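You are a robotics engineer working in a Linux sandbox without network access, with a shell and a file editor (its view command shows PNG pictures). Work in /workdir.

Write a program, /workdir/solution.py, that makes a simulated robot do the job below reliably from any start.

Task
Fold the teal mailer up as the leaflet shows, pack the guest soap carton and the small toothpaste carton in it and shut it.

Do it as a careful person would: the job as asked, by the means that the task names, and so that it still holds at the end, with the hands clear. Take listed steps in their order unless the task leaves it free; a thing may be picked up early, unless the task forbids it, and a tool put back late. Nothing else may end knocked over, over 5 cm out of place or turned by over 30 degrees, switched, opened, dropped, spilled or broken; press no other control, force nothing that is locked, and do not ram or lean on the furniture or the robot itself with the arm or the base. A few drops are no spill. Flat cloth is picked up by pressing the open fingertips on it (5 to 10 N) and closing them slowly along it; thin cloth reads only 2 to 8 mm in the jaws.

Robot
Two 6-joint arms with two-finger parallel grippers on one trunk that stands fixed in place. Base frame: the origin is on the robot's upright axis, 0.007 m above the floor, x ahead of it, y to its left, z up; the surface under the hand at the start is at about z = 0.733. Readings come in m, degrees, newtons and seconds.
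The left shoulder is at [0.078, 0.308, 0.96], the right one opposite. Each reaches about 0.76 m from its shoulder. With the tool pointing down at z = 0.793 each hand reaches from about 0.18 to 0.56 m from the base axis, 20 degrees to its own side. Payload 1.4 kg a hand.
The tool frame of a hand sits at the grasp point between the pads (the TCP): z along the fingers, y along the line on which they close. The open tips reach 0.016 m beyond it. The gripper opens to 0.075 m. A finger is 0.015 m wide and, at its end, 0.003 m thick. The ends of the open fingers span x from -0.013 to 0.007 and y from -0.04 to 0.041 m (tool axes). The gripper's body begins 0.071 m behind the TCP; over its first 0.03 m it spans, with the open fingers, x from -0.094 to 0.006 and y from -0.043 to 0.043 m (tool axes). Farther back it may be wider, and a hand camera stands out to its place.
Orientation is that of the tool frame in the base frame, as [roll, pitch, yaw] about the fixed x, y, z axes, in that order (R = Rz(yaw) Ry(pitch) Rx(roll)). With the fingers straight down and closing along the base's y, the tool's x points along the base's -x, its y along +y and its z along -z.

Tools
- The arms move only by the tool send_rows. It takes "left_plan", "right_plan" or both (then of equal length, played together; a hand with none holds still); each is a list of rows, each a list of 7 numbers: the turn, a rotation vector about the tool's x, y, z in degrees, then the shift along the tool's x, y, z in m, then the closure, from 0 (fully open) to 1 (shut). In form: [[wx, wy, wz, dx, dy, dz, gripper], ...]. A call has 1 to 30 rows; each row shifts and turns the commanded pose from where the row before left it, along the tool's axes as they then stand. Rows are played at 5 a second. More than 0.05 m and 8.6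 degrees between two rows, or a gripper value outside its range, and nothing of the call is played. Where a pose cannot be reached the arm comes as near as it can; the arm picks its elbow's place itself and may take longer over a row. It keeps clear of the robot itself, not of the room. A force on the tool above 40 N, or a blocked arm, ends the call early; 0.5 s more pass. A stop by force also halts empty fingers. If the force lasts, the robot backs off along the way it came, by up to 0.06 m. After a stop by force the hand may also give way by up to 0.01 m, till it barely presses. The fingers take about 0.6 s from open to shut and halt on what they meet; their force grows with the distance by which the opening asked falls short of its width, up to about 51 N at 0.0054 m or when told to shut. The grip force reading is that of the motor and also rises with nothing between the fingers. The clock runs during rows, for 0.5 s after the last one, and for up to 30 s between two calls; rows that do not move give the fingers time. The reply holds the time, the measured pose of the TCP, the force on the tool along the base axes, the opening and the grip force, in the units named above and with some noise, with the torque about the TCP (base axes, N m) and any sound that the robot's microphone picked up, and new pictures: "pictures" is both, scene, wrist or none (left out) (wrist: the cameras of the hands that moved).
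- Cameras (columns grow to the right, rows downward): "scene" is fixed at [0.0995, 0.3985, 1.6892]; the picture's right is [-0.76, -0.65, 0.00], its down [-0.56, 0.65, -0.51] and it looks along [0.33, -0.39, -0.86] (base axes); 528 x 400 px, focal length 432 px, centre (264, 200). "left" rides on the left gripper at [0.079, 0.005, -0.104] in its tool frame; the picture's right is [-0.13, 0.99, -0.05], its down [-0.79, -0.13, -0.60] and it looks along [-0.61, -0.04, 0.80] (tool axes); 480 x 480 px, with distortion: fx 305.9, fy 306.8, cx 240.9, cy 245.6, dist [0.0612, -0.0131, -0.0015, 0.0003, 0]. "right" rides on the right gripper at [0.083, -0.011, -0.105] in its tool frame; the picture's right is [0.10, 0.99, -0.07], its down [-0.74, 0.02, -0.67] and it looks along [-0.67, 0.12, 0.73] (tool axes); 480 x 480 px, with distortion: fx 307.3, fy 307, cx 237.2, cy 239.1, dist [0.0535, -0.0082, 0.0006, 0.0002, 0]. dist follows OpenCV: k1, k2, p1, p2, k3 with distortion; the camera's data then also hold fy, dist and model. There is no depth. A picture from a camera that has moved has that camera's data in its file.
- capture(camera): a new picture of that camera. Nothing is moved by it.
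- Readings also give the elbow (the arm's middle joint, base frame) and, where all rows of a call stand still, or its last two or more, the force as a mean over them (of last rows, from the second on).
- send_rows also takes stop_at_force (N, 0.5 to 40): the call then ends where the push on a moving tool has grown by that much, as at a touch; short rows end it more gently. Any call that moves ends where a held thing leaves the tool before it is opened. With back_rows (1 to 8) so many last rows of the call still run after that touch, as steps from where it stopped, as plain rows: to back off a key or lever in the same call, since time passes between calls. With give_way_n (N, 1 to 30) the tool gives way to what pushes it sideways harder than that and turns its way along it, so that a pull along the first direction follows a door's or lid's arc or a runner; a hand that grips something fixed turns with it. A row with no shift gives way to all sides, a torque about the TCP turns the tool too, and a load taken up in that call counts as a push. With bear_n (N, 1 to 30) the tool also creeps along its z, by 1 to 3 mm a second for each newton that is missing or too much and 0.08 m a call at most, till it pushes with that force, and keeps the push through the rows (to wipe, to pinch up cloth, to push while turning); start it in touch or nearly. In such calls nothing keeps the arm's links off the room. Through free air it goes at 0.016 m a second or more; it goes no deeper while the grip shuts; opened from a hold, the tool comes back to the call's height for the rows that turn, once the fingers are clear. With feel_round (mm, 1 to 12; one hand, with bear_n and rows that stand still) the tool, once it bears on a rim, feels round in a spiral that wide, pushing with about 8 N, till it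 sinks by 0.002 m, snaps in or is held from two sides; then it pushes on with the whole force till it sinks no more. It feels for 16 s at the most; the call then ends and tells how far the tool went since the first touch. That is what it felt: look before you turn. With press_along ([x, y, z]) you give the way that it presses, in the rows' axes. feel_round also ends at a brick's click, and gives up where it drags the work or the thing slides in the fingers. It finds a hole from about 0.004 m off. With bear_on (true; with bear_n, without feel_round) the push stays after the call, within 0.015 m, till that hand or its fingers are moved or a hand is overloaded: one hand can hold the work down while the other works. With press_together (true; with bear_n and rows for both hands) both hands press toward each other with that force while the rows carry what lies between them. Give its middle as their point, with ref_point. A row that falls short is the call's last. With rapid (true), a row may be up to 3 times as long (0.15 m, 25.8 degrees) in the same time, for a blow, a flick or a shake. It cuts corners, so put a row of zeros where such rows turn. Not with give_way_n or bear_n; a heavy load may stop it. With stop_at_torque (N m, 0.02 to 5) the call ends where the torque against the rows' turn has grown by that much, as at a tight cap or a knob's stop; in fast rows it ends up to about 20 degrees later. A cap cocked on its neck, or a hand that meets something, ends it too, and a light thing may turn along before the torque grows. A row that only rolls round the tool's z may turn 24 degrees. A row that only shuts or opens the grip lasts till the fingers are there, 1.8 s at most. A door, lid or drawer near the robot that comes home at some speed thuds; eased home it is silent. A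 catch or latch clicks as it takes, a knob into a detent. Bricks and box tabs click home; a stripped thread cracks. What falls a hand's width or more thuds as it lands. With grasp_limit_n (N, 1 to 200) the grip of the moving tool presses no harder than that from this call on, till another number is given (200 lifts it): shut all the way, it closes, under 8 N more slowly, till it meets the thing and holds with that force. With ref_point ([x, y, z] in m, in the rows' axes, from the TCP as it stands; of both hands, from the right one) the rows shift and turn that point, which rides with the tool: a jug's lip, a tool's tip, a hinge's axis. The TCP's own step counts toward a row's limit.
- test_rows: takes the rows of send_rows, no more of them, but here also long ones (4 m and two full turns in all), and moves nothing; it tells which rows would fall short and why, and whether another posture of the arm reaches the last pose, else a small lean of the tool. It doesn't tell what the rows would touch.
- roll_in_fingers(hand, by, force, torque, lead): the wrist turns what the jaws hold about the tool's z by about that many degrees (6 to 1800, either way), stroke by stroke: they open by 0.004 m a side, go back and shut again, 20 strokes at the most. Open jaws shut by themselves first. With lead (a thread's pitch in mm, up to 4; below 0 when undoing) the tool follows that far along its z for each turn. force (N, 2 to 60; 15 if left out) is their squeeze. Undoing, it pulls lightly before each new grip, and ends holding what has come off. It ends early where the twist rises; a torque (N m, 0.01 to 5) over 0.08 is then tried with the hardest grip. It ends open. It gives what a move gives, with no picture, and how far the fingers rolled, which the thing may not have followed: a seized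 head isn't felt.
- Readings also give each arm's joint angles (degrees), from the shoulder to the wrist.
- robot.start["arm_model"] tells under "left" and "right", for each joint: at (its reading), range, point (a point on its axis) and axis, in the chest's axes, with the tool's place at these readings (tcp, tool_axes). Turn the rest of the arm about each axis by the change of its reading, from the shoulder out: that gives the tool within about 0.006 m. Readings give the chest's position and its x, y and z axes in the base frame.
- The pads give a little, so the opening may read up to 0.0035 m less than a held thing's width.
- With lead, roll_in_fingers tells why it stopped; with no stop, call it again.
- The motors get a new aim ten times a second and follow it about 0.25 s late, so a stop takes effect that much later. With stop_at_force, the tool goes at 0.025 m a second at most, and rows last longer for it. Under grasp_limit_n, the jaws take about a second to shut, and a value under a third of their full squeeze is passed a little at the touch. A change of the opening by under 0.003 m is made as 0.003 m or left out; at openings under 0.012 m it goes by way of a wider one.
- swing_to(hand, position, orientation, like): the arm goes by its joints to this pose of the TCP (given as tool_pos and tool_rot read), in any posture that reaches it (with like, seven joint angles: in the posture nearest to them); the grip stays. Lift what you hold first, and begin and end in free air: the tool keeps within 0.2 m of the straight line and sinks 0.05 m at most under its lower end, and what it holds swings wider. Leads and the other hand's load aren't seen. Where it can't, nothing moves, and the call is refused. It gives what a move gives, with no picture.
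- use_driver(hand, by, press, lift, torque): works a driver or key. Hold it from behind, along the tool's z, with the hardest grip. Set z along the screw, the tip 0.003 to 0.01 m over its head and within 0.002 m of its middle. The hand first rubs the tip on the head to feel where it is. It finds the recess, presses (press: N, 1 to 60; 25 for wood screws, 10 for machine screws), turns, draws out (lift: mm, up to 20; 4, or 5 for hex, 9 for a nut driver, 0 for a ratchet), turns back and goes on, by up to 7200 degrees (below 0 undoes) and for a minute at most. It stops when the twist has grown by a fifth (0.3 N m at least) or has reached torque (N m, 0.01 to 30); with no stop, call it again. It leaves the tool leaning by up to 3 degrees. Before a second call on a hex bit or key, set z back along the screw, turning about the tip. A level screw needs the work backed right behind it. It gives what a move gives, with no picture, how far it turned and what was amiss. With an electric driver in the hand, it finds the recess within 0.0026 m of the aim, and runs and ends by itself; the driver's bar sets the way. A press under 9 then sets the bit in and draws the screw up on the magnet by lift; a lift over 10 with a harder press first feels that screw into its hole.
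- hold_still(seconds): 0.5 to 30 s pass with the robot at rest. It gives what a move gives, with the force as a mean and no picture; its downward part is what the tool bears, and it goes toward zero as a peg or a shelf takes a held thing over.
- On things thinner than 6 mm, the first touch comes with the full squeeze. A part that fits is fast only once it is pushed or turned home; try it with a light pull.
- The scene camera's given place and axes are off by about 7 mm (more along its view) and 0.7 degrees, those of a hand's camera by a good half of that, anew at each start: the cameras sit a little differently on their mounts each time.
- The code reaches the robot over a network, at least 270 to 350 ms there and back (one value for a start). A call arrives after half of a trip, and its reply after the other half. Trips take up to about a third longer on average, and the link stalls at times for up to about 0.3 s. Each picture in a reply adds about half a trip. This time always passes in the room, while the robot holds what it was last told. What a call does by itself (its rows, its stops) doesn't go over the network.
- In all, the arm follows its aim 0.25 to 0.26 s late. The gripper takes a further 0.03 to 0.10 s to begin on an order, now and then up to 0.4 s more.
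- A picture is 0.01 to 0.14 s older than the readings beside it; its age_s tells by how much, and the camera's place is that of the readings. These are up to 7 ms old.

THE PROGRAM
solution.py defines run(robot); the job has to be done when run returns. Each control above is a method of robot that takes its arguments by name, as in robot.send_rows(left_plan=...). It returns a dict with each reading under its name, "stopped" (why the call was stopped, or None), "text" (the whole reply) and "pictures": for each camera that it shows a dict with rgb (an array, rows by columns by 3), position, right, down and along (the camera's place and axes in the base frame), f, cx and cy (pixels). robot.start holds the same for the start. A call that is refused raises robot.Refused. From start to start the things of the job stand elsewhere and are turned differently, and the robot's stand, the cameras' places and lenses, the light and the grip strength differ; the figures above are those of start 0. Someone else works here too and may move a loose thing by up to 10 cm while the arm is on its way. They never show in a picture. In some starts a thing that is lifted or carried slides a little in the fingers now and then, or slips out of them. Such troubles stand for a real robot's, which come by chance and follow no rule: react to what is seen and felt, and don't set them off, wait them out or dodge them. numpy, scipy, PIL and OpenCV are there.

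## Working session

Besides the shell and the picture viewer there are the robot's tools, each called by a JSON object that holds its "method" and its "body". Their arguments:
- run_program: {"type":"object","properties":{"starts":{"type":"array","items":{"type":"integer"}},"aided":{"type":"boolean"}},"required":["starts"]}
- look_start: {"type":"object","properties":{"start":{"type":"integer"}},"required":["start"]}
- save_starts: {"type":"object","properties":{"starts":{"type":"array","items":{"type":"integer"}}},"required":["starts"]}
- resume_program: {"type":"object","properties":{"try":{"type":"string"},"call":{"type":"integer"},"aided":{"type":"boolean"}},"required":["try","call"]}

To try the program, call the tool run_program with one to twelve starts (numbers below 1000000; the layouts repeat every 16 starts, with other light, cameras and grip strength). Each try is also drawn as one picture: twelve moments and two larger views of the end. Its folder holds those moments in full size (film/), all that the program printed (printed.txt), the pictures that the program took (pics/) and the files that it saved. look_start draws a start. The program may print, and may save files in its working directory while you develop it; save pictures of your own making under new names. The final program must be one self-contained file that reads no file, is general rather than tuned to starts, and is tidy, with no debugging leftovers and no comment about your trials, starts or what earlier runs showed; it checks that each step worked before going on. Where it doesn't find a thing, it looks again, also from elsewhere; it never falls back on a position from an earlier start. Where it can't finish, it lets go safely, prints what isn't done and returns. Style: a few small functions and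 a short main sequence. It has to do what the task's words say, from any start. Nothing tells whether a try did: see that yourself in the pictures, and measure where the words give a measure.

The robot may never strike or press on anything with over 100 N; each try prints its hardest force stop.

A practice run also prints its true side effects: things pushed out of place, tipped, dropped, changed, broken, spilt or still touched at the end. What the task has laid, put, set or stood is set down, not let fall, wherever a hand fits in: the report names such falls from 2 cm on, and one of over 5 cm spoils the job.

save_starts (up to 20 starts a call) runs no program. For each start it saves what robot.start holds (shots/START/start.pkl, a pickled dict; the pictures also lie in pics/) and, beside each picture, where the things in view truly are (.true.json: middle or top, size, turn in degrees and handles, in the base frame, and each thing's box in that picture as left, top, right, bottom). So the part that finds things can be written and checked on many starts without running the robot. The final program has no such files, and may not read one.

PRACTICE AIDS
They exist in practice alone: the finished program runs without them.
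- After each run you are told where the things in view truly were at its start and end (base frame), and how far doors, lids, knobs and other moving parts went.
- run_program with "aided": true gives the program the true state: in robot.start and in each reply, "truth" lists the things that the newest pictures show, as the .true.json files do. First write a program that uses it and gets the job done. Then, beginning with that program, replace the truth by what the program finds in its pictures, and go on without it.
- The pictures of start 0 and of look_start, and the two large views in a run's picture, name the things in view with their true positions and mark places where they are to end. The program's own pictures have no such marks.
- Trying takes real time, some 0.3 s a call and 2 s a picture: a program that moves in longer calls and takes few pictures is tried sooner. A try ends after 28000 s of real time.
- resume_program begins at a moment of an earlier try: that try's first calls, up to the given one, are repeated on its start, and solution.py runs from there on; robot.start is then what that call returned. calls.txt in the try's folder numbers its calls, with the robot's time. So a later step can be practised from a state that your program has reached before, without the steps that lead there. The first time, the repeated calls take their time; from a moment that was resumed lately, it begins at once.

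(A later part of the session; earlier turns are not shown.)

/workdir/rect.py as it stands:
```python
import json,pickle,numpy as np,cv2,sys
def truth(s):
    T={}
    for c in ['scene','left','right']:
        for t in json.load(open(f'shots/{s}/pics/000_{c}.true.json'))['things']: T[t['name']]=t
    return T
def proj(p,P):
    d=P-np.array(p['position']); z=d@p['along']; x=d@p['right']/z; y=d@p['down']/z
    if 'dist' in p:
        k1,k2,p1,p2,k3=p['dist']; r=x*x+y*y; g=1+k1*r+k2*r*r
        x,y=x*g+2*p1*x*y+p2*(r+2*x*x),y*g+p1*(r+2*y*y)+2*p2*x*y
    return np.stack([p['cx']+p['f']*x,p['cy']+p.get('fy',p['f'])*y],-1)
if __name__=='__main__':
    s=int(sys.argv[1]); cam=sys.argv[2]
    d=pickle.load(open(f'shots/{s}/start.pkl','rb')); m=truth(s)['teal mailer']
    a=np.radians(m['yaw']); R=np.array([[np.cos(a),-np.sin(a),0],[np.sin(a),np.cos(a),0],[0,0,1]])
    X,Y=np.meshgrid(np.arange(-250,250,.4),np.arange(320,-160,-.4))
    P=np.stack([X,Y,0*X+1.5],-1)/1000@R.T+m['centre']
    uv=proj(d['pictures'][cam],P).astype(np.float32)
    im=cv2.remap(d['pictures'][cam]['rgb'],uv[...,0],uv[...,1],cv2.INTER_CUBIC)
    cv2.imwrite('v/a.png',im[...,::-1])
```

```bash
cd /workdir; ls; cat src/a_motion.py; cat src/dev.py; cat mk.sh; cat e4.py
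```

```text
bot0.py
cal13.pkl
crop.py
e1.py
e2.py
e3.py
e4.py
e5.py
geo.py
kin.py
kin0.py
lib0.py
mk.sh
model.py
mont.py
pics
plot.py
rect.py
runs
shots
solution.py
src
start0
t1.py
t2.py
t3.py
t4.py
v
"""Fold the teal mailer, pack the soap and the toothpaste, and shut the lid.

Lengths are in mm and angles in degrees. A pose is a 4 x 4 matrix; a hand's pose is that of its fingertips.
The box frame sits in the middle of the mailer's floor: x to its right wall, y to its back wall, z up.
"""
from collections import namedtuple

import cv2
import numpy as np
from scipy.ndimage import map_coordinates
from scipy.spatial.transform import Rotation

HANDS = ('left', 'right')
SIGN = {'left': -1, 'right': 1}


class Trouble(Exception):
    """A step could not be done."""


# ---------------------------------------------------------------- geometry

def unit(v):
    v = np.asarray(v, float)
    return v / np.maximum(np.linalg.norm(v, axis=-1, keepdims=True), 1e-9)


def cos(a):
    return np.cos(np.radians(a))


def sin(a):
    return np.sin(np.radians(a))


def turn(rotvec):
    return cv2.Rodrigues(np.radians(np.asarray(rotvec, float)))[0]


def rotvec(rot):
    return Rotation.from_matrix(rot).as_rotvec(degrees=True)


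def pose(pos=(0, 0, 0), rot=np.eye(3)):
    T = np.eye(4)
    T[:3, :3], T[:3, 3] = rot, pos
    return T


def inverse(T):
    return pose(-T[:3, 3] @ T[:3, :3], T[:3, :3].T)


def apply(T, points):
    return np.asarray(points, float) @ T[:3, :3].T + T[:3, 3]


def about(point, rot):
    return pose(point - rot @ point, rot)


def blend(A, B, t):
    return pose(A[:3, 3] + t * (B - A)[:3, 3], A[:3, :3] @ turn(t * rotvec(A[:3, :3].T @ B[:3, :3])))


def aim(heading, lean=0, roll=0):
    """Fingers down, then leaned to point toward the heading. With no roll the camera looks that way too."""
    return turn([0, 0, heading]) @ turn([0, 180 - lean, 0]) @ turn([0, 0, roll])


# ---------------------------------------------------------------- arm kinematics

UPPER_ARM, FOREARM, ELBOW_BEND, WRIST_LINK = 264, 252.24, 13.76, 74
WRIST_TO_TIP, TIP_TO_TCP = np.array([45, 0, 182.3]), pose([-1, 0, -16])
JOINT_FRICTION = np.array([.5, 1.25, .8, .7, .8, .7])
JOINT_STIFFNESS = np.array([80, 80, 80, 10, 10, 10])
FULL_OPEN = 75


def shoulder(hand):
    return np.array([60, -300 * SIGN[hand], 960])


def forward(hand, q):
    slopes = np.array([q[1], q[1] + q[2] - ELBOW_BEND, q[1] + q[2] + q[3]])
    links = np.array([UPPER_ARM, FOREARM, WRIST_LINK])
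    out, up = 20 + links @ sin(slopes), links @ cos(slopes)
    rot = turn([0, 0, q[0]]) @ turn([0, slopes[2], 0]) @ turn([q[4], 0, 0]) @ turn([0, 0, q[5]])
    return pose(shoulder(hand) + [out * cos(q[0]), out * sin(q[0]), up] + rot @ WRIST_TO_TIP, rot)


def joints(hand, T):
    """The joint angles for a pose, and about how many degrees are left to the nearest limit."""
    wrist = T[:3, 3] - T[:3, :3] @ WRIST_TO_TIP - shoulder(hand)
    yaw = np.arctan2(wrist[1], wrist[0])
    M = turn([0, 0, -np.degrees(yaw)]) @ T[:3, :3]
    pitch = np.arctan2(M[0, 2], M[2, 2]) % (2 * np.pi)
    out, up = np.hypot(*wrist[:2]) - 20 - WRIST_LINK * np.sin(pitch), wrist[2] - WRIST_LINK * np.cos(pitch)
    span = np.hypot(out, up)
    bend = np.arccos(np.clip((span ** 2 - UPPER_ARM ** 2 - FOREARM ** 2) / (2 * UPPER_ARM * FOREARM), -1, 1))
    lift = np.arctan2(out, up) - np.arctan2(FOREARM * np.sin(bend), UPPER_ARM + FOREARM * np.cos(bend))
    elbow = bend + np.radians(ELBOW_BEND)
    q = np.degrees([yaw, lift, elbow, pitch - lift - elbow, -np.arcsin(np.clip(M[1, 2], -1, 1)),
                    np.arctan2(M[1, 0], M[1, 1])])
    return q, min((UPPER_ARM + FOREARM - span) / 2, *(np.array([140, 118, 175, 88, 88, 118]) - abs(q)))


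def levers(hand, q):
    """How far the tips go for each joint's turn, in m a radian."""
    return np.array([(forward(hand, q + d) - forward(hand, q - d))[:3, 3] for d in np.eye(6)]) / np.radians(2000)


Stop = namedtuple('Stop', 'pose force gap speed', defaults=(np.zeros(3), None, None))


class Arms:
    """Both arms: paths of the fingertips, with the joints' offsets and friction made up for."""

    def __init__(self, robot):
        self.robot, self.reply = robot, robot.start
        self.offset = {h: np.zeros(6) for h in HANDS}
        self.command = {h: self.reading(h) for h in HANDS}
        self.goal = dict(self.command)
        self.gap = {h: FULL_OPEN for h in HANDS}
        self.lead = {h: np.zeros(6) for h in HANDS}
        self.force = {h: np.zeros(3) for h in HANDS}

    def reading(self, hand):
        rot = Rotation.from_euler('xyz', self.reply[hand + '_tool_rot'], degrees=True).as_matrix()
        return pose(np.array(self.reply[hand + '_tool_pos']) * 1000, rot) @ inverse(TIP_TO_TCP)

    def where(self, hand):
        return forward(hand, joints(hand, self.reading(hand))[0] + self.offset[hand])

    def width(self, hand):
        return self.reply[hand + '_gripper_width'] * 1000

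    def swing(self, hand, T):
        """Set the command outright to a pose given as the motors read it."""
        tcp = T @ TIP_TO_TCP
        angles = Rotation.from_matrix(tcp[:3, :3]).as_euler('xyz', degrees=True)
        self.reply = self.robot.swing_to(hand=hand, position=(tcp[:3, 3] / 1000).tolist(), orientation=angles.tolist())
        self.command[hand], self.lead[hand], self.force[hand] = T, np.zeros(6), np.zeros(3)
        self.goal[hand] = forward(hand, joints(hand, T)[0] + self.offset[hand])

    def row(self, hand, T, force, gap):
        """The row that takes the hand on to a pose: each joint's command leads by its friction and its load."""
        q, room = joints(hand, T)
        if room < 2:
            raise Trouble(f'the {hand} hand cannot reach {T[:3, 3].round()} {q.round()}')
        self.lead[hand] = np.clip(self.lead[hand] + (q - joints(hand, self.goal[hand])[0]) / .1, -1, 1)
        load = np.degrees(levers(hand, q) @ force / JOINT_STIFFNESS) if force.any() else 0
        command = forward(hand, q - self.offset[hand] + self.lead[hand] * JOINT_FRICTION + load)
        step = inverse(self.command[hand] @ TIP_TO_TCP) @ command @ TIP_TO_TCP
        self.goal[hand], self.command[hand], self.force[hand], self.gap[hand] = T, command, force, gap
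        return [*rotvec(step[:3, :3]).tolist(), *(step[:3, 3] / 1000).tolist(), float(1 - gap / FULL_OPEN)]

    def play(self, rows, **options):
        for i in range(0, len(next(iter(rows.values()))), 30):
            plans = {h + '_plan': r[i:i + 30] for h, r in rows.items()}
            self.reply = self.robot.send_rows(pictures='none', **plans, **options)
            if self.reply['stopped'] or 'short' in self.reply['text']:
                raise Trouble(f"a move ended early: {self.reply['stopped']}")

    def move(self, paths, speed=100, rest=1, **options):
        """Lead the hands through their lists of stops together, at so many mm a second."""
        rows = {h: [] for h in paths}
        for i in range(max(map(len, paths.values()))):
            legs = {h: (Stop(self.goal[h], self.force[h], self.gap[h]), p[min(i, len(p) - 1)]) for h, p in paths.items()}
            n = max(max(np.linalg.norm((b.pose - a.pose)[:3, 3]) * 5 / (b.speed or speed),
                        np.linalg.norm(rotvec(a.pose[:3, :3].T @ b.pose[:3, :3])) / 4 + np.linalg.norm(b.force - a.force) / 3, 1)
                    for a, b in legs.values())
            for t in np.linspace(0, 1, int(np.ceil(n)) + 1)[1:]:
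                for h, (a, b) in legs.items():
                    gap = a.gap if b.gap is None else a.gap + t * (b.gap - a.gap)
                    rows[h].append(self.row(h, blend(a.pose, b.pose, t), a.force + t * (b.force - a.force), gap))
        self.play({h: r + [[0.] * 6 + r[-1][6:]] * rest for h, r in rows.items()}, **options)


# ======== development harness
import pickle, os, glob, time, traceback
np.set_printoptions(precision=1, suppress=True, linewidth=200)
SHORT={'front wall':'front','back wall':'back','lid':'lid','tuck flap':'flap'}
for s_,S_ in(('right','R'),('left','L')):
    for a_,b_ in(('outer wall','outer'),('wall top','top'),('inner wall','inner'),('front ear','fear'),('back ear','bear'),('lid wing','wing')): SHORT[f'{s_} {a_}']=b_+S_
class Spy:
    def __init__(s,robot,n=0):
        s.r=robot; s.start=robot.start; s.Refused=robot.Refused; s.n=n; s.last=robot.start
    def __getattr__(s,name):
        if name.startswith('__'): raise AttributeError(name)
        def f(**kw):
            s.n+=1
            r=getattr(s.r,name)(**kw)
            if name!='test_rows':
                s.last=r
                ex=[l for l in r['text'].split('\n') if l and not l.startswith(('clock','left_','left j','right_','right j','chest','pictures','taken'))]
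                if ex or r.get('stopped'): print(f'   [{s.n}] TEXT',ex,r.get('stopped'))
            return r
        return f
def things(spy): return {t['name']:t for t in spy.last.get('truth',[])}
def true_angles(spy): return {SHORT[n[12:]]:t['now'] for n,t in things(spy).items() if 'now' in t}
def true_box(spy):
    T=things(spy); m=T.get('teal mailer')
    A=[];W=[]
    if m: A.append((0,0));W.append(m['centre'])
    for n,p in(('front wall',(0,-56.6)),('back wall',(0,56.6)),('right outer wall',(93,0)),('left outer wall',(-93,0))):
        t=T.get('teal mailer '+n)
        if t:
            A.append(p);W.append(t['pivot'])
    if len(A)<2: return m and pose(np.array(m['centre'])*1000,turn([0,0,m['yaw']]))
    A=np.array(A)@[1,1j]; z=np.mean(W,0)[2]*1000; W=np.array(W)@[1000,1000j,0]
    r=np.vdot(A-A.mean(),W-W.mean())+(1e4*np.exp(1j*np.radians(m['yaw'])) if m else 0); r/=abs(r); c=W.mean()-r*A.mean()
    return pose([c.real,c.imag,z],turn([0,0,np.degrees(np.angle(r))]))
def show(arms,B,tag,pics=('scene',),hands=HANDS):
    spy=arms.robot
    for c in pics:
        r=spy.capture(camera=c); im=r['pictures'][c]['rgb']
        cv2.imwrite(f'{spy.n:04d}_{tag}_{c}.jpg',(im if c=='scene' else im[::-1,::-1])[...,::-1])
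    m=things(spy).get('teal mailer',{})
    print(f'[{spy.n}]',tag,*[f"{h[0]} {apply(inverse(B),arms.where(h)[:3,3])} e{(arms.where(h)-arms.goal[h])[:3,3]@B[:3,:3]} F{np.array(arms.reply[h+'_force'])@B[:3,:3]} w{arms.width(h):.1f}" for h in hands],m.get('centre'),m.get('yaw'),m.get('tilt'),' '.join(f'{k}={v:.0f}' for k,v in sorted(true_angles(spy).items()) if abs(v)>.5))
#!/bin/sh
cat src/[a-c]_*.py src/dev.py "$1" > solution.py; python3 -c "import solution"
def run(robot):
    arms=Arms(Spy(robot)); spy=arms.robot
    arms.offset={'left':np.array([-0.9,-1.2,2.1,-2.5,-2.2,-1.8]),'right':np.array([-0.3,-0.9,1.3,-1.3,-0.2,1.1])}
    B=pose([405,-54.3,738.2],turn([0,0,-95.4]))
    for h in HANDS: arms.swing(h,arms.reading(h))
    P=lambda p,R,f=(0,0,0),gap=None,v=None:Stop(B@pose(p,R),B[:3,:3]@f,gap,v)
    G=40
    F=lambda p,hd,lean,roll,f=(0,0,0),v=None:Stop(B@pose(p,aim(hd,lean,roll))@pose([0,G/2*np.sign(roll),0]),B[:3,:3]@f,G,v)
    def rep(t,roll):
        print(spy.n,t,apply(inverse(B),(arms.where('right')@pose([0,-G/2*np.sign(roll),0]))[:3,3]),np.array(arms.reply['right_force'])@B[:3,:3],*[f'{k}={v}' for k,v in true_angles(spy).items() if abs(v)>1.5],(inverse(B)@true_box(spy))[:3,3])
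    RL=aim(0,40)
    arms.move({'left':[P([-60,15,60],RL,gap=60),P([-60,15,4],RL,v=50),P([-60,15,4],RL,[0,0,-20])],'right':[F([150,-100,80],120,10,0)]}); show(arms,B,'hold',(),['left'])
    X=70
    arms.move({'right':[F([X,-124,60],90,10,-90),F([X,-124,10],90,10,-90)]}); show(arms,B,'f',('scene','right'),[])
    arms.move({'right':[F([X,-123,-5],90,10,-90,v=20),F([X,-119,-5],90,10,-90,[0,6,0]),F([X,-117,3],90,10,-90,[0,6,0],v=3)]}); rep('push',-90)
    for a in(10,20,30,45,60):
        arms.move({'right':[F([X,-56.6-60*cos(a),60*sin(a)],90,10-a/4,-90,[0,6*cos(a),-6*sin(a)])]},speed=15); rep(a,-90)
    arms.move({'right':[F([X,-100,80],90,0,-90)]},speed=40); rep('rel',-90)
    for top in(90,110,135):
        arms.move({'right':[F([X,-140,70],90,40,-90),F([X,-130,20],90,50,-90)]+[F([X,-56.6-50*cos(a),50*sin(a)],90,40,-90,v=40) for a in range(40,top+1,5)]}); rep(top,-90)
        arms.move({'right':[F([X,-100,50],90,40,-90)]},speed=40); rep('rel',-90)
    B=true_box(spy)
    arms.move({'right':[F([150,-100,120],120,10,0),F([231,0,100],180,10,90),F([231,0,10],180,10,90)]}); show(arms,B,'s',('scene','right'),[])
    arms.move({'right':[F([230,0,-5],180,10,90,v=20),F([226,0,-5],180,10,90,[-5,0,0]),F([224,0,3],180,10,90,[-5,0,0],v=3)]})
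    for a in(3,8,14):
        e=np.array([93+63*cos(a)+6.7*cos(2*a)+62*cos(3*a),0,63*sin(a)+6.7*sin(2*a)+62*sin(3*a)])
        arms.move({'right':[F(e,180,10-a/2,90,[-5*cos(2*a),0,-5*sin(2*a)])]},speed=15)
    arms.move({'right':[F([240,0,70],180,10,90),F([245,0,30],180,55,90),F([240,0,4],180,55,90)]},speed=40); show(arms,B,'s',('scene',),[]); rep('rel',90)
    for x,z in((212,4),(205,30),(185,55),(160,65),(130,70),(100,75)):
        arms.move({'right':[F([x,0,z],180,55,90)]},speed=40); rep((x,z),90)
    arms.move({'right':[F([150,0,160],180,30,90)]},speed=40); show(arms,B,'e',('scene',),[]); rep('rel',90)
```

```bash
cd /workdir; cat model.py; cat mont.py crop.py; cat shots/13/*.true.json | head -c 5000; ls shots/13 shots/13/*
```

```text
def mirror(pts): return [(-x,y) for x,y in pts[::-1]]
def both(pts): return pts+mirror(pts)
PANELS={
 'floor':(None,None,None,both([(93,-56.6),(93,56.6)])),
 'front':('floor',(0,-56.6),(-1,0),both([(3.5,-109.7),(7.8,-113.5),(9,-118),(89.7,-118),(89.7,-56.6)])),
 'back':('floor',(0,56.6),(1,0),both([(89.7,56.6),(89.7,119.9)])),
 'lid':('back',(0,119.9),(1,0),both([(82.3,119.9),(82.3,229.5)])),
 'flap':('lid',(0,229.5),(1,0),both([(78,229.5),(77,267),(74,277),(67,284),(57,286.5)])),
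}
for side,f,s in(('R',list,1),('L',mirror,-1)):
    for n,par,x,pts in[('outer','floor',93,[(93,-58),(158.5,-58),(158.5,58),(93,58)]),
        ('top','outer'+side,156.3,[(156.3,-53.5),(163,-53.5),(163,53.5),(156.3,53.5)]),
        ('inner','top'+side,163,[(163,-53.5),(225,-50.5),(225,50.5),(163,53.5)]),
        ('fear','front',89.7,[(89.7,-117),(119,-115),(143.5,-99),(143.5,-63),(140,-60),(89.7,-60)]),
        ('bear','back',89.7,[(89.7,60),(140,60),(143.5,63),(143.5,99),(119,115),(89.7,117)]),
        ('wing','lid',82.3,[(82.3,123),(96,125),(110,134),(124,149),(137,170),(137,204),(82.3,223)])]:
        PANELS[n+side]=(par,(s*x,0),(0,-s),f(pts))
import sys,glob,os
from PIL import Image,ImageDraw
# usage: mont.py rundir cols size name...   (hand pictures are turned upright)
d=sys.argv[1]
if not os.path.isdir(d): d=sorted(glob.glob(f'runs/{d}*'))[-1] if d!='L' else sorted(glob.glob('runs/*'),key=lambda s:int(s[5:].split('_')[0]))[-1]
cols=int(sys.argv[2]); S=int(sys.argv[3]); fs=[]
for n in sys.argv[4:]: fs+=sorted(glob.glob(f'{d}/pics/{n}.png')) or sorted(glob.glob(f'{d}/{n}.png')) or sorted(glob.glob(f'{d}/{n}.jpg'))
rows=(len(fs)+cols-1)//cols
W=Image.new('RGB',(S*cols,S*rows))
for i,f in enumerate(fs):
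    im=Image.open(f).convert('RGB')
    if 'pics/' in f and 'scene' not in f: im=im.rotate(180)
    im=im.point(lambda v:int(255*(v/255)**.65))
    im=im.resize((S,S*im.height//im.width),Image.LANCZOS); ImageDraw.Draw(im).text((3,3),os.path.basename(f),fill=(255,255,0))
    W.paste(im,((i%cols)*S,(i//cols)*S))
W.save('v/a.png'); print(d,len(fs))
import sys,glob,os
from PIL import Image,ImageDraw
d=sys.argv[1]; d=sorted(glob.glob(f'runs/{d}*'))[-1] if d!='L' else sorted(glob.glob('runs/*'),key=lambda s:int(s[5:].split('_')[0]))[-1]
cols=int(sys.argv[2]); box=eval(sys.argv[3]); k=float(sys.argv[4]); fs=[]
for n in sys.argv[5:]: fs+=sorted(glob.glob(f'{d}/{n}.jpg'))
w,h=int((box[2]-box[0])*k),int((box[3]-box[1])*k)
W=Image.new('RGB',(w*cols,h*((len(fs)+cols-1)//cols)))
for i,f in enumerate(fs):
    im=Image.open(f).crop(box).point(lambda v:int(255*(v/255)**.65)).resize((w,h),Image.LANCZOS); ImageDraw.Draw(im).text((3,3),os.path.basename(f),fill=(255,255,0)); W.paste(im,((i%cols)*w,(i//cols)*h))
W.save('v/a.png')
shots/13/start.pkl

shots/13:
pics
start.pkl

shots/13/pics:
000_left.json
000_left.png
000_left.true.json
000_right.json
000_right.png
000_right.true.json
000_scene.json
000_scene.png
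000_scene.true.jsoncat: 'shots/13/*.true.json': No such file or directory
```

View /workdir/start0/pics/000_scene.png

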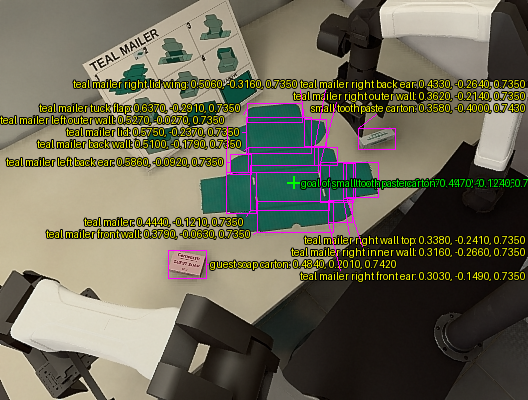

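```bash
cd /workdir; python3 - <<'E'
import json
d=json.load(open('shots/13/pics/000_scene.true.json'))
for t in (d if isinstance(d,list) else d.get('things',d)): print(t)
E
cat runs/013_start13/printed.txt | tail -40; cat t3.py; cat t2.py
```

```text
{'name': 'teal mailer', 'centre': [0.405, -0.054, 0.738], 'size': [0.186, 0.113, 0.003], 'yaw': -95.0, 'tilt': 0, 'foot_top_z': [0.737, 0.74], 'box': [234, 203, 312, 291]}
{'name': 'guest soap carton', 'centre': [0.573, 0.145, 0.746], 'size': [0.072, 0.046, 0.018], 'yaw': 154.0, 'tilt': 0, 'foot_top_z': [0.737, 0.755], 'box': [145, 294, 190, 337]}
{'name': 'teal mailer inside', 'top': [0.409, -0.055, 0.74], 'size': [0.142, 0.086], 'yaw': -95.0}
{'name': 'small toothpaste carton', 'centre': [0.376, -0.484, 0.746], 'size': [0.097, 0.026, 0.019], 'yaw': -82.0, 'tilt': 0, 'foot_top_z': [0.737, 0.756]}
{'name': 'teal mailer right inner wall', 'centre': [0.387, -0.248, 0.738], 'handles': [[0.385, -0.271, 0.738]], 'moves': 'turns', 'axis': [-1.0, 0.09, 0.0], 'pivot': [0.39, -0.217, 0.738], 'now': 0.0, 'shut_open': [90.0, 0.0], 'box': [272, 159, 323, 190]}
{'name': 'teal mailer right front ear', 'centre': [0.308, -0.161, 0.738], 'handles': [[0.31, -0.18, 0.738]], 'moves': 'turns', 'axis': [-1.0, 0.09, 0.0], 'pivot': [0.308, -0.136, 0.738], 'now': -0.0, 'shut_open': [90.0, 0.0], 'box': [313, 199, 341, 224]}
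{'name': 'teal mailer right wall top', 'centre': [0.39, -0.214, 0.738], 'moves': 'turns', 'axis': [-1.0, 0.09, 0.0], 'pivot': [0.39, -0.21, 0.738], 'now': 0.0, 'shut_open': [90.0, 0.0], 'box': [271, 179, 318, 192]}
{'name': 'teal mailer right outer wall', 'centre': [0.393, -0.179, 0.738], 'moves': 'turns', 'axis': [-1.0, 0.09, 0.0], 'pivot': [0.396, -0.147, 0.738], 'now': -0.0, 'shut_open': [90.0, 0.0], 'box': [262, 180, 319, 216]}
{'name': 'teal mailer right back ear', 'centre': [0.48, -0.177, 0.738], 'handles': [[0.475, -0.196, 0.738]], 'moves': 'turns', 'axis': [-1.0, 0.09, 0.0], 'pivot': [0.485, -0.152, 0.738], 'now': 0.0, 'shut_open': [90.0, 0.0], 'box': [235, 181, 266, 203]}
{'name': 'teal mailer front wall', 'centre': [0.317, -0.046, 0.738], 'moves': 'turns', 'axis': [0.09, 1.0, 0.0], 'pivot': [0.349, -0.049, 0.738], 'now': 0.0, 'shut_open': [90.0, 0.0], 'box': [288, 217, 339, 299]}
{'name': 'teal mailer back wall', 'centre': [0.493, -0.063, 0.738], 'moves': 'turns', 'axis': [-0.09, -1.0, 0.0], 'pivot': [0.461, -0.06, 0.738], 'now': -0.0, 'shut_open': [90.0, 0.0], 'box': [205, 197, 261, 275]}
{'name': 'teal mailer right lid wing', 'centre': [0.569, -0.175, 0.738], 'handles': [[0.578, -0.199, 0.738]], 'moves': 'turns', 'axis': [-1.0, 0.09, 0.0], 'pivot': [0.569, -0.152, 0.738], 'now': 0.0, 'shut_open': [90.0, 0.0], 'box': [190, 172, 233, 199]}
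{'name': 'teal mailer left front ear', 'centre': [0.329, 0.068, 0.738], 'handles': [[0.335, 0.087, 0.738]], 'moves': 'turns', 'axis': [1.0, -0.09, 0.0], 'pivot': [0.325, 0.043, 0.738], 'now': -0.0, 'shut_open': [90.0, 0.0], 'box': [283, 290, 318, 321]}
{'name': 'teal mailer lid', 'centre': [0.579, -0.071, 0.738], 'moves': 'turns', 'axis': [-0.09, -1.0, 0.0], 'pivot': [0.524, -0.065, 0.738], 'now': -0.0, 'shut_open': [90.0, 0.0], 'box': [157, 187, 233, 263]}
{'name': 'teal mailer left inner wall', 'centre': [0.423, 0.139, 0.738], 'handles': [[0.425, 0.162, 0.738]], 'moves': 'turns', 'axis': [1.0, -0.09, 0.0], 'pivot': [0.42, 0.108, 0.738], 'now': 0.0, 'shut_open': [90.0, 0.0], 'box': [214, 307, 276, 353]}
{'name': 'teal mailer left outer wall', 'centre': [0.416, 0.07, 0.738], 'moves': 'turns', 'axis': [1.0, -0.09, 0.0], 'pivot': [0.413, 0.039, 0.738], 'now': -0.0, 'shut_open': [90.0, 0.0], 'box': [223, 276, 288, 321]}
[4] hold l [-63.4   6.4  -0.1] e[-3.4 -8.6 -4.1] F[-1.7 -0.5 23.3] w60.0 [0.405, -0.054, 0.738] -95.0 0 
[7] f [0.405, -0.054, 0.738] -95.0 0 
8 push [  73. -113.    2.] [ 0.8 -5.5 -1.6] [0.4 1.  0.2]
9 10 [  73.3 -112.2    7.3] [ 0.9 -3.6 -3.3] front=5.2 [0.6 1.5 0.2]
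10 20 [ 56.9 -82.9  25.3] [ 0.3  0.3 -1.1] [0.5 1.9 0.2]
11 30 [ 60.4 -77.6  28.4] [ 1.8 -2.3  0. ] [0.7 1.9 0.2]
12 45 [ 62.6 -74.2  36.5] [ 2.6 -2.8  1.3] [0.7 1.9 0.2]
13 60 [ 64.8 -69.2  41.8] [ 2.5 -2.3  0.7] [ 0.7  1.7 -0. ]
14 rel [ 67.2 -98.5  79.2] [-1.8  1.9 -0.5] [ 0.7  1.7 -0. ]
   [15] TEXT ["right hand out of reach, approached as far as the arm can: row 13 (row 13: the arm would meet the robot's body; short by 0.004 m and 1.0 degrees)"] None
Traceback (most recent call last):
  File "solution.py", line 240, in run
    arms.move({'right':[F([X,-140,70],90,40,-90),F([X,-130,20],90,50,-90)]+[F([X,-56.6-50*cos(a),50*sin(a)],90,40,-90,v=40) for a in range(40,top+1,5)]}); rep(top,-90)
    ~~~~~~~~~^^^^^^^^^^^^^^^^^^^^^^^^^^^^^^^^^^^^^^^^^^^^^^^^^^^^^^^^^^^^^^^^^^^^^^^^^^^^^^^^^^^^^^^^^^^^^^^^^^^^^^^^^^^^^^^^^^^^^^^^^^^^^^^^^^^^^^^^^^^^
  File "solution.py", line 177, in move
    self.play({h: r + [[0.] * 6 + r[-1][6:]] * rest for h, r in rows.items()}, **options)
    ~~~~~~~~~^^^^^^^^^^^^^^^^^^^^^^^^^^^^^^^^^^^^^^^^^^^^^^^^^^^^^^^^^^^^^^^^^^^^^^^^^^^^
  File "solution.py", line 163, in play
    raise Trouble(f"a move ended early: {self.reply['stopped']}")
<run_path>.Trouble: a move ended early: None
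import pickle,sys
from kin import *
from rect import proj
from scipy.optimize import least_squares
from scipy.ndimage import map_coordinates,gaussian_filter
def local(pic,p,R):
    q=dict(pic)
    for k in('right','down','along'): q[k]=R.T@pic[k]
    q['position']=R.T@(pic['position']-p); return q
def tipedges(w,g):
    P=[];I=[]
    for s in(1,-1):
        c=np.array([(-4+g[0]-21-g[1],w/2,-7),(-4+g[0],w/2,16),(6,w/2,16),(6,w/2+2+g[2],16),(6.3,w/2+7.5+g[3],-7)])*[1,s,1]/1000
        for (a,b),ts in zip(zip(c,c[1:]),[np.linspace(.1,.9,6),[.3,.6],[.3,.5,.7],np.linspace(.1,.8,8)]):
            for t in ts: P.append(a+(b-a)*t); I.append((b-a)*s)
    return np.array(P),np.array(I)
def fit(q,w,g):
    P,T=tipedges(w,g); x=np.zeros(3); im=gaussian_filter(q['rgb'][...,1].astype(float),.6)
    for rng in(20,14,8,4,3):
        u=proj(q,P+x/1000); t=proj(q,P+x/1000+T*.01)-u; t/=np.linalg.norm(t,axis=1)[:,None]; n=np.c_[t[:,1],-t[:,0]]
        s=np.arange(-rng-1,rng+1.1,.25); S=u[:,None]+n[:,None]*s[:,None]
        r=map_coordinates(im,[S[...,1],S[...,0]],order=1); gr=r[:,8:]-r[:,:-8]
        tgt=u+n*s[4:-4][gr.argmax(1)][:,None]
        o=least_squares(lambda x:np.r_[((proj(q,P+x/1000)-tgt)*n).sum(1),x/4],x,loss='cauchy',f_scale=max(.7,rng/4)); x=o.x
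    return x,np.median(abs(o.fun)),tgt,n
if __name__=='__main__':
  Q=[]
  for s in range(16):
    d=pickle.load(open(f'shots/{s}/start.pkl','rb'))
    for h in('left','right'): Q.append((s,h,local(d['pictures'][h],np.array(d[h+'_tool_pos']),rpy(d[h+'_tool_rot'])),d[h+'_gripper_width']*1000))
  g=np.zeros(4)
  for it in range(3):
    F=[fit(q,w,g) for s,h,q,w in Q]; ok=[i for i,f in enumerate(F) if f[1]<.6]
    o=least_squares(lambda v:np.concatenate([((proj(Q[i][2],tipedges(Q[i][3],v[:4])[0]+v[4+3*k:7+3*k]/1000)-F[i][2])*F[i][3]).sum(1) for k,i in enumerate(ok)]+[v[4:]/10]),np.r_[g,np.ravel([F[i][0] for i in ok])],loss='cauchy',f_scale=.5); g=o.x[:4]
    print(g,len(ok),o.x[4:].reshape(-1,3).mean(0),o.x[4:].reshape(-1,3).std(0))
  ims=[]
  for (s,h,q,w),f in zip(Q,F):
    if s in(13,) : print(s,h,f[0],f[1],q['position'],q['f'])
    u=proj(q,tipedges(w,g)[0]+f[0]/1000); c=u[25].astype(int)-[20,15]
    im=cv2.resize(q['rgb'][c[1]:c[1]+60,c[0]:c[0]+50],None,fx=3,fy=3,interpolation=cv2.INTER_CUBIC)
    for p in u: cv2.circle(im,tuple(np.int32((p-c+.5)*3)),1,(255,0,0),-1)
    ims.append(im)
  print(np.round([f[1] for f in F],2)); print(np.round([q[2]['f'] for q in Q])); P=np.array([np.r_[q[2]['position'],q[2]['along']] for q in Q]); print(P.min(0),P.max(0))
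  cv2.imwrite('v/a.png',np.vstack([np.hstack(ims[i:i+8]) for i in range(0,32,8)])[...,::-1])
import pickle,sys
from kin import *
from rect import proj
from model import *
from scipy.optimize import least_squares
from scipy.ndimage import map_coordinates,gaussian_filter
def outline():
    P=[];N=[]
    polys=[np.array(v[3],np.float32) for v in PANELS.values()]
    for q in polys:
        for a,b in zip(q,np.roll(q,-1,0)):
            L=np.linalg.norm(b-a); n=np.array([b[1]-a[1],a[0]-b[0]])/L
            for t in (np.arange(int(L/4))+.5)/max(1,int(L/4)):
                p=a+(b-a)*t
                if all(cv2.pointPolygonTest(k,tuple(map(float,p+n*d)),False)<0 for k in polys for d in(1,6)): P.append(p);N.append(n)
    return np.c_[P,np.zeros(len(P))]/1000,np.c_[N,np.zeros(len(P))]
P0,N0=outline()
def moved(pic,x,c):
    R=rv(x[:3]); q=dict(pic)
    for k in('right','down','along'): q[k]=R@pic[k]
    q['position']=R@(pic['position']-c)+c+x[3:]/1000
    return q
def fit(pic,c,Rm,pm):
    P=P0@Rm.T+pm;N=N0@Rm.T
    rgb=pic['rgb'].astype(float); red=gaussian_filter(rgb[...,0],.7); teal=gaussian_filter((rgb[...,1]-rgb[...,0])/(rgb[...,1]+rgb[...,0]+20),1)
    x=np.zeros(6)
    for rng in(40,30,20,10,6,4,4):
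        q=moved(pic,x,c)
        Q=P.copy(); Q[:,2]+=np.where(((q['position']-P)*N).sum(1)>0,-.0015,.0015)
        u=proj(q,Q); t=proj(q,Q+np.cross([0,0,1],N)*.001)-u; t/=np.linalg.norm(t,axis=1)[:,None]; n=np.c_[-t[:,1],t[:,0]]
        s=np.arange(-rng-4,rng+4.1,.25); S=u[:,None]+n[:,None]*s[:,None]
        r=map_coordinates(red,[S[...,1],S[...,0]],order=1,cval=np.nan); tl=map_coordinates(teal,[S[...,1],S[...,0]],order=1)
        g=(r[:,20:-12]-r[:,12:-20])*(tl[:,:-32]>.2)*(tl[:,32:]<.1)*(r[:,32:]>90); g=np.nan_to_num(g)
        k=g.argmax(1); ok=(g.max(1)>25)&((Q-q['position'])@q['along']>.03); tgt=u+n*s[16:-16][k][:,None]
        f=lambda x:np.r_[((proj(moved(pic,x,c),Q[ok])-tgt[ok])*n[ok]).sum(1),x[:3]/4,x[3:]/5]
        o=least_squares(f,x,loss='cauchy',f_scale=max(.7,rng/6)); x=o.x
    return x,ok.sum(),np.median(abs(o.fun)),moved(pic,x,c),(Q[ok],tgt[ok],n[ok],np.where(ok)[0])
if __name__=='__main__':
  L=pickle.load(open('runs/004_start13/log.pkl','rb'))
  Rm=rv([0,0,-95.4]);pm=np.array([.405,-.0543,.7382])
  X,Y=np.meshgrid(np.arange(0,240,.2),np.arange(300,-130,-.2)); acc=[]; out=[]
  for tag,r in L:
    if tag!='cal': continue
    for h,pic in r['pictures'].items():
        x,n,e,q,obs=fit(pic,np.array(r[h+'_tool_pos']),Rm,pm)
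        R=rpy(r[h+'_tool_rot'])
        print(h,r[h+'_tool_pos'],np.round(r[h+'_joint angles']),'|',x.round(1),'tool',(x[:3]@R).round(1),(x[3:]@R).round(1),n,round(e,2))
        out.append((h,r,x,obs))
        for sg in(1,-1):
            W=np.stack([X*sg,Y,0*X+1.5],-1)/1000@Rm.T+pm
            uv=proj(q,W).astype(np.float32)
            im=cv2.remap(pic['rgb'],uv[...,0],uv[...,1],cv2.INTER_CUBIC).astype(np.float32)
            w=(cv2.erode((im[...,1]>70).astype(np.uint8)|cv2.morphologyEx((im[...,1]>70).astype(np.uint8),cv2.MORPH_CLOSE,np.ones((25,25))),np.ones((25,25))))/np.linalg.norm(W-q['position'],axis=-1)**6
            acc=[im*w[...,None],w] if not acc else [acc[0]+im*w[...,None],acc[1]+w]
  im=(acc[0]/(acc[1][...,None]+1e-9)).astype(np.uint8)
  for v in PANELS.values(): cv2.polylines(im,[np.int32([(x*5,(300-y)*5) for x,y in v[3]])],True,(255,0,0))
  cv2.imwrite('v/a.png',np.hstack([im[:1075,:800],im[1075:]])[...,::-1]); pickle.dump(out,open('cal13.pkl','wb'))
```

```bash
cd /workdir; python3 - <<'E'
from PIL import Image,ImageDraw
W=Image.new('RGB',(4*396,4*300))
for s in range(16):
    im=Image.open(f'shots/{s}/pics/000_scene.png').convert('RGB').resize((396,300)); ImageDraw.Draw(im).text((3,3),str(s),fill=(255,255,0)); W.paste(im,((s%4)*396,(s//4)*300))
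W.save('v/a.png')
E
```

```text
(no output)
```

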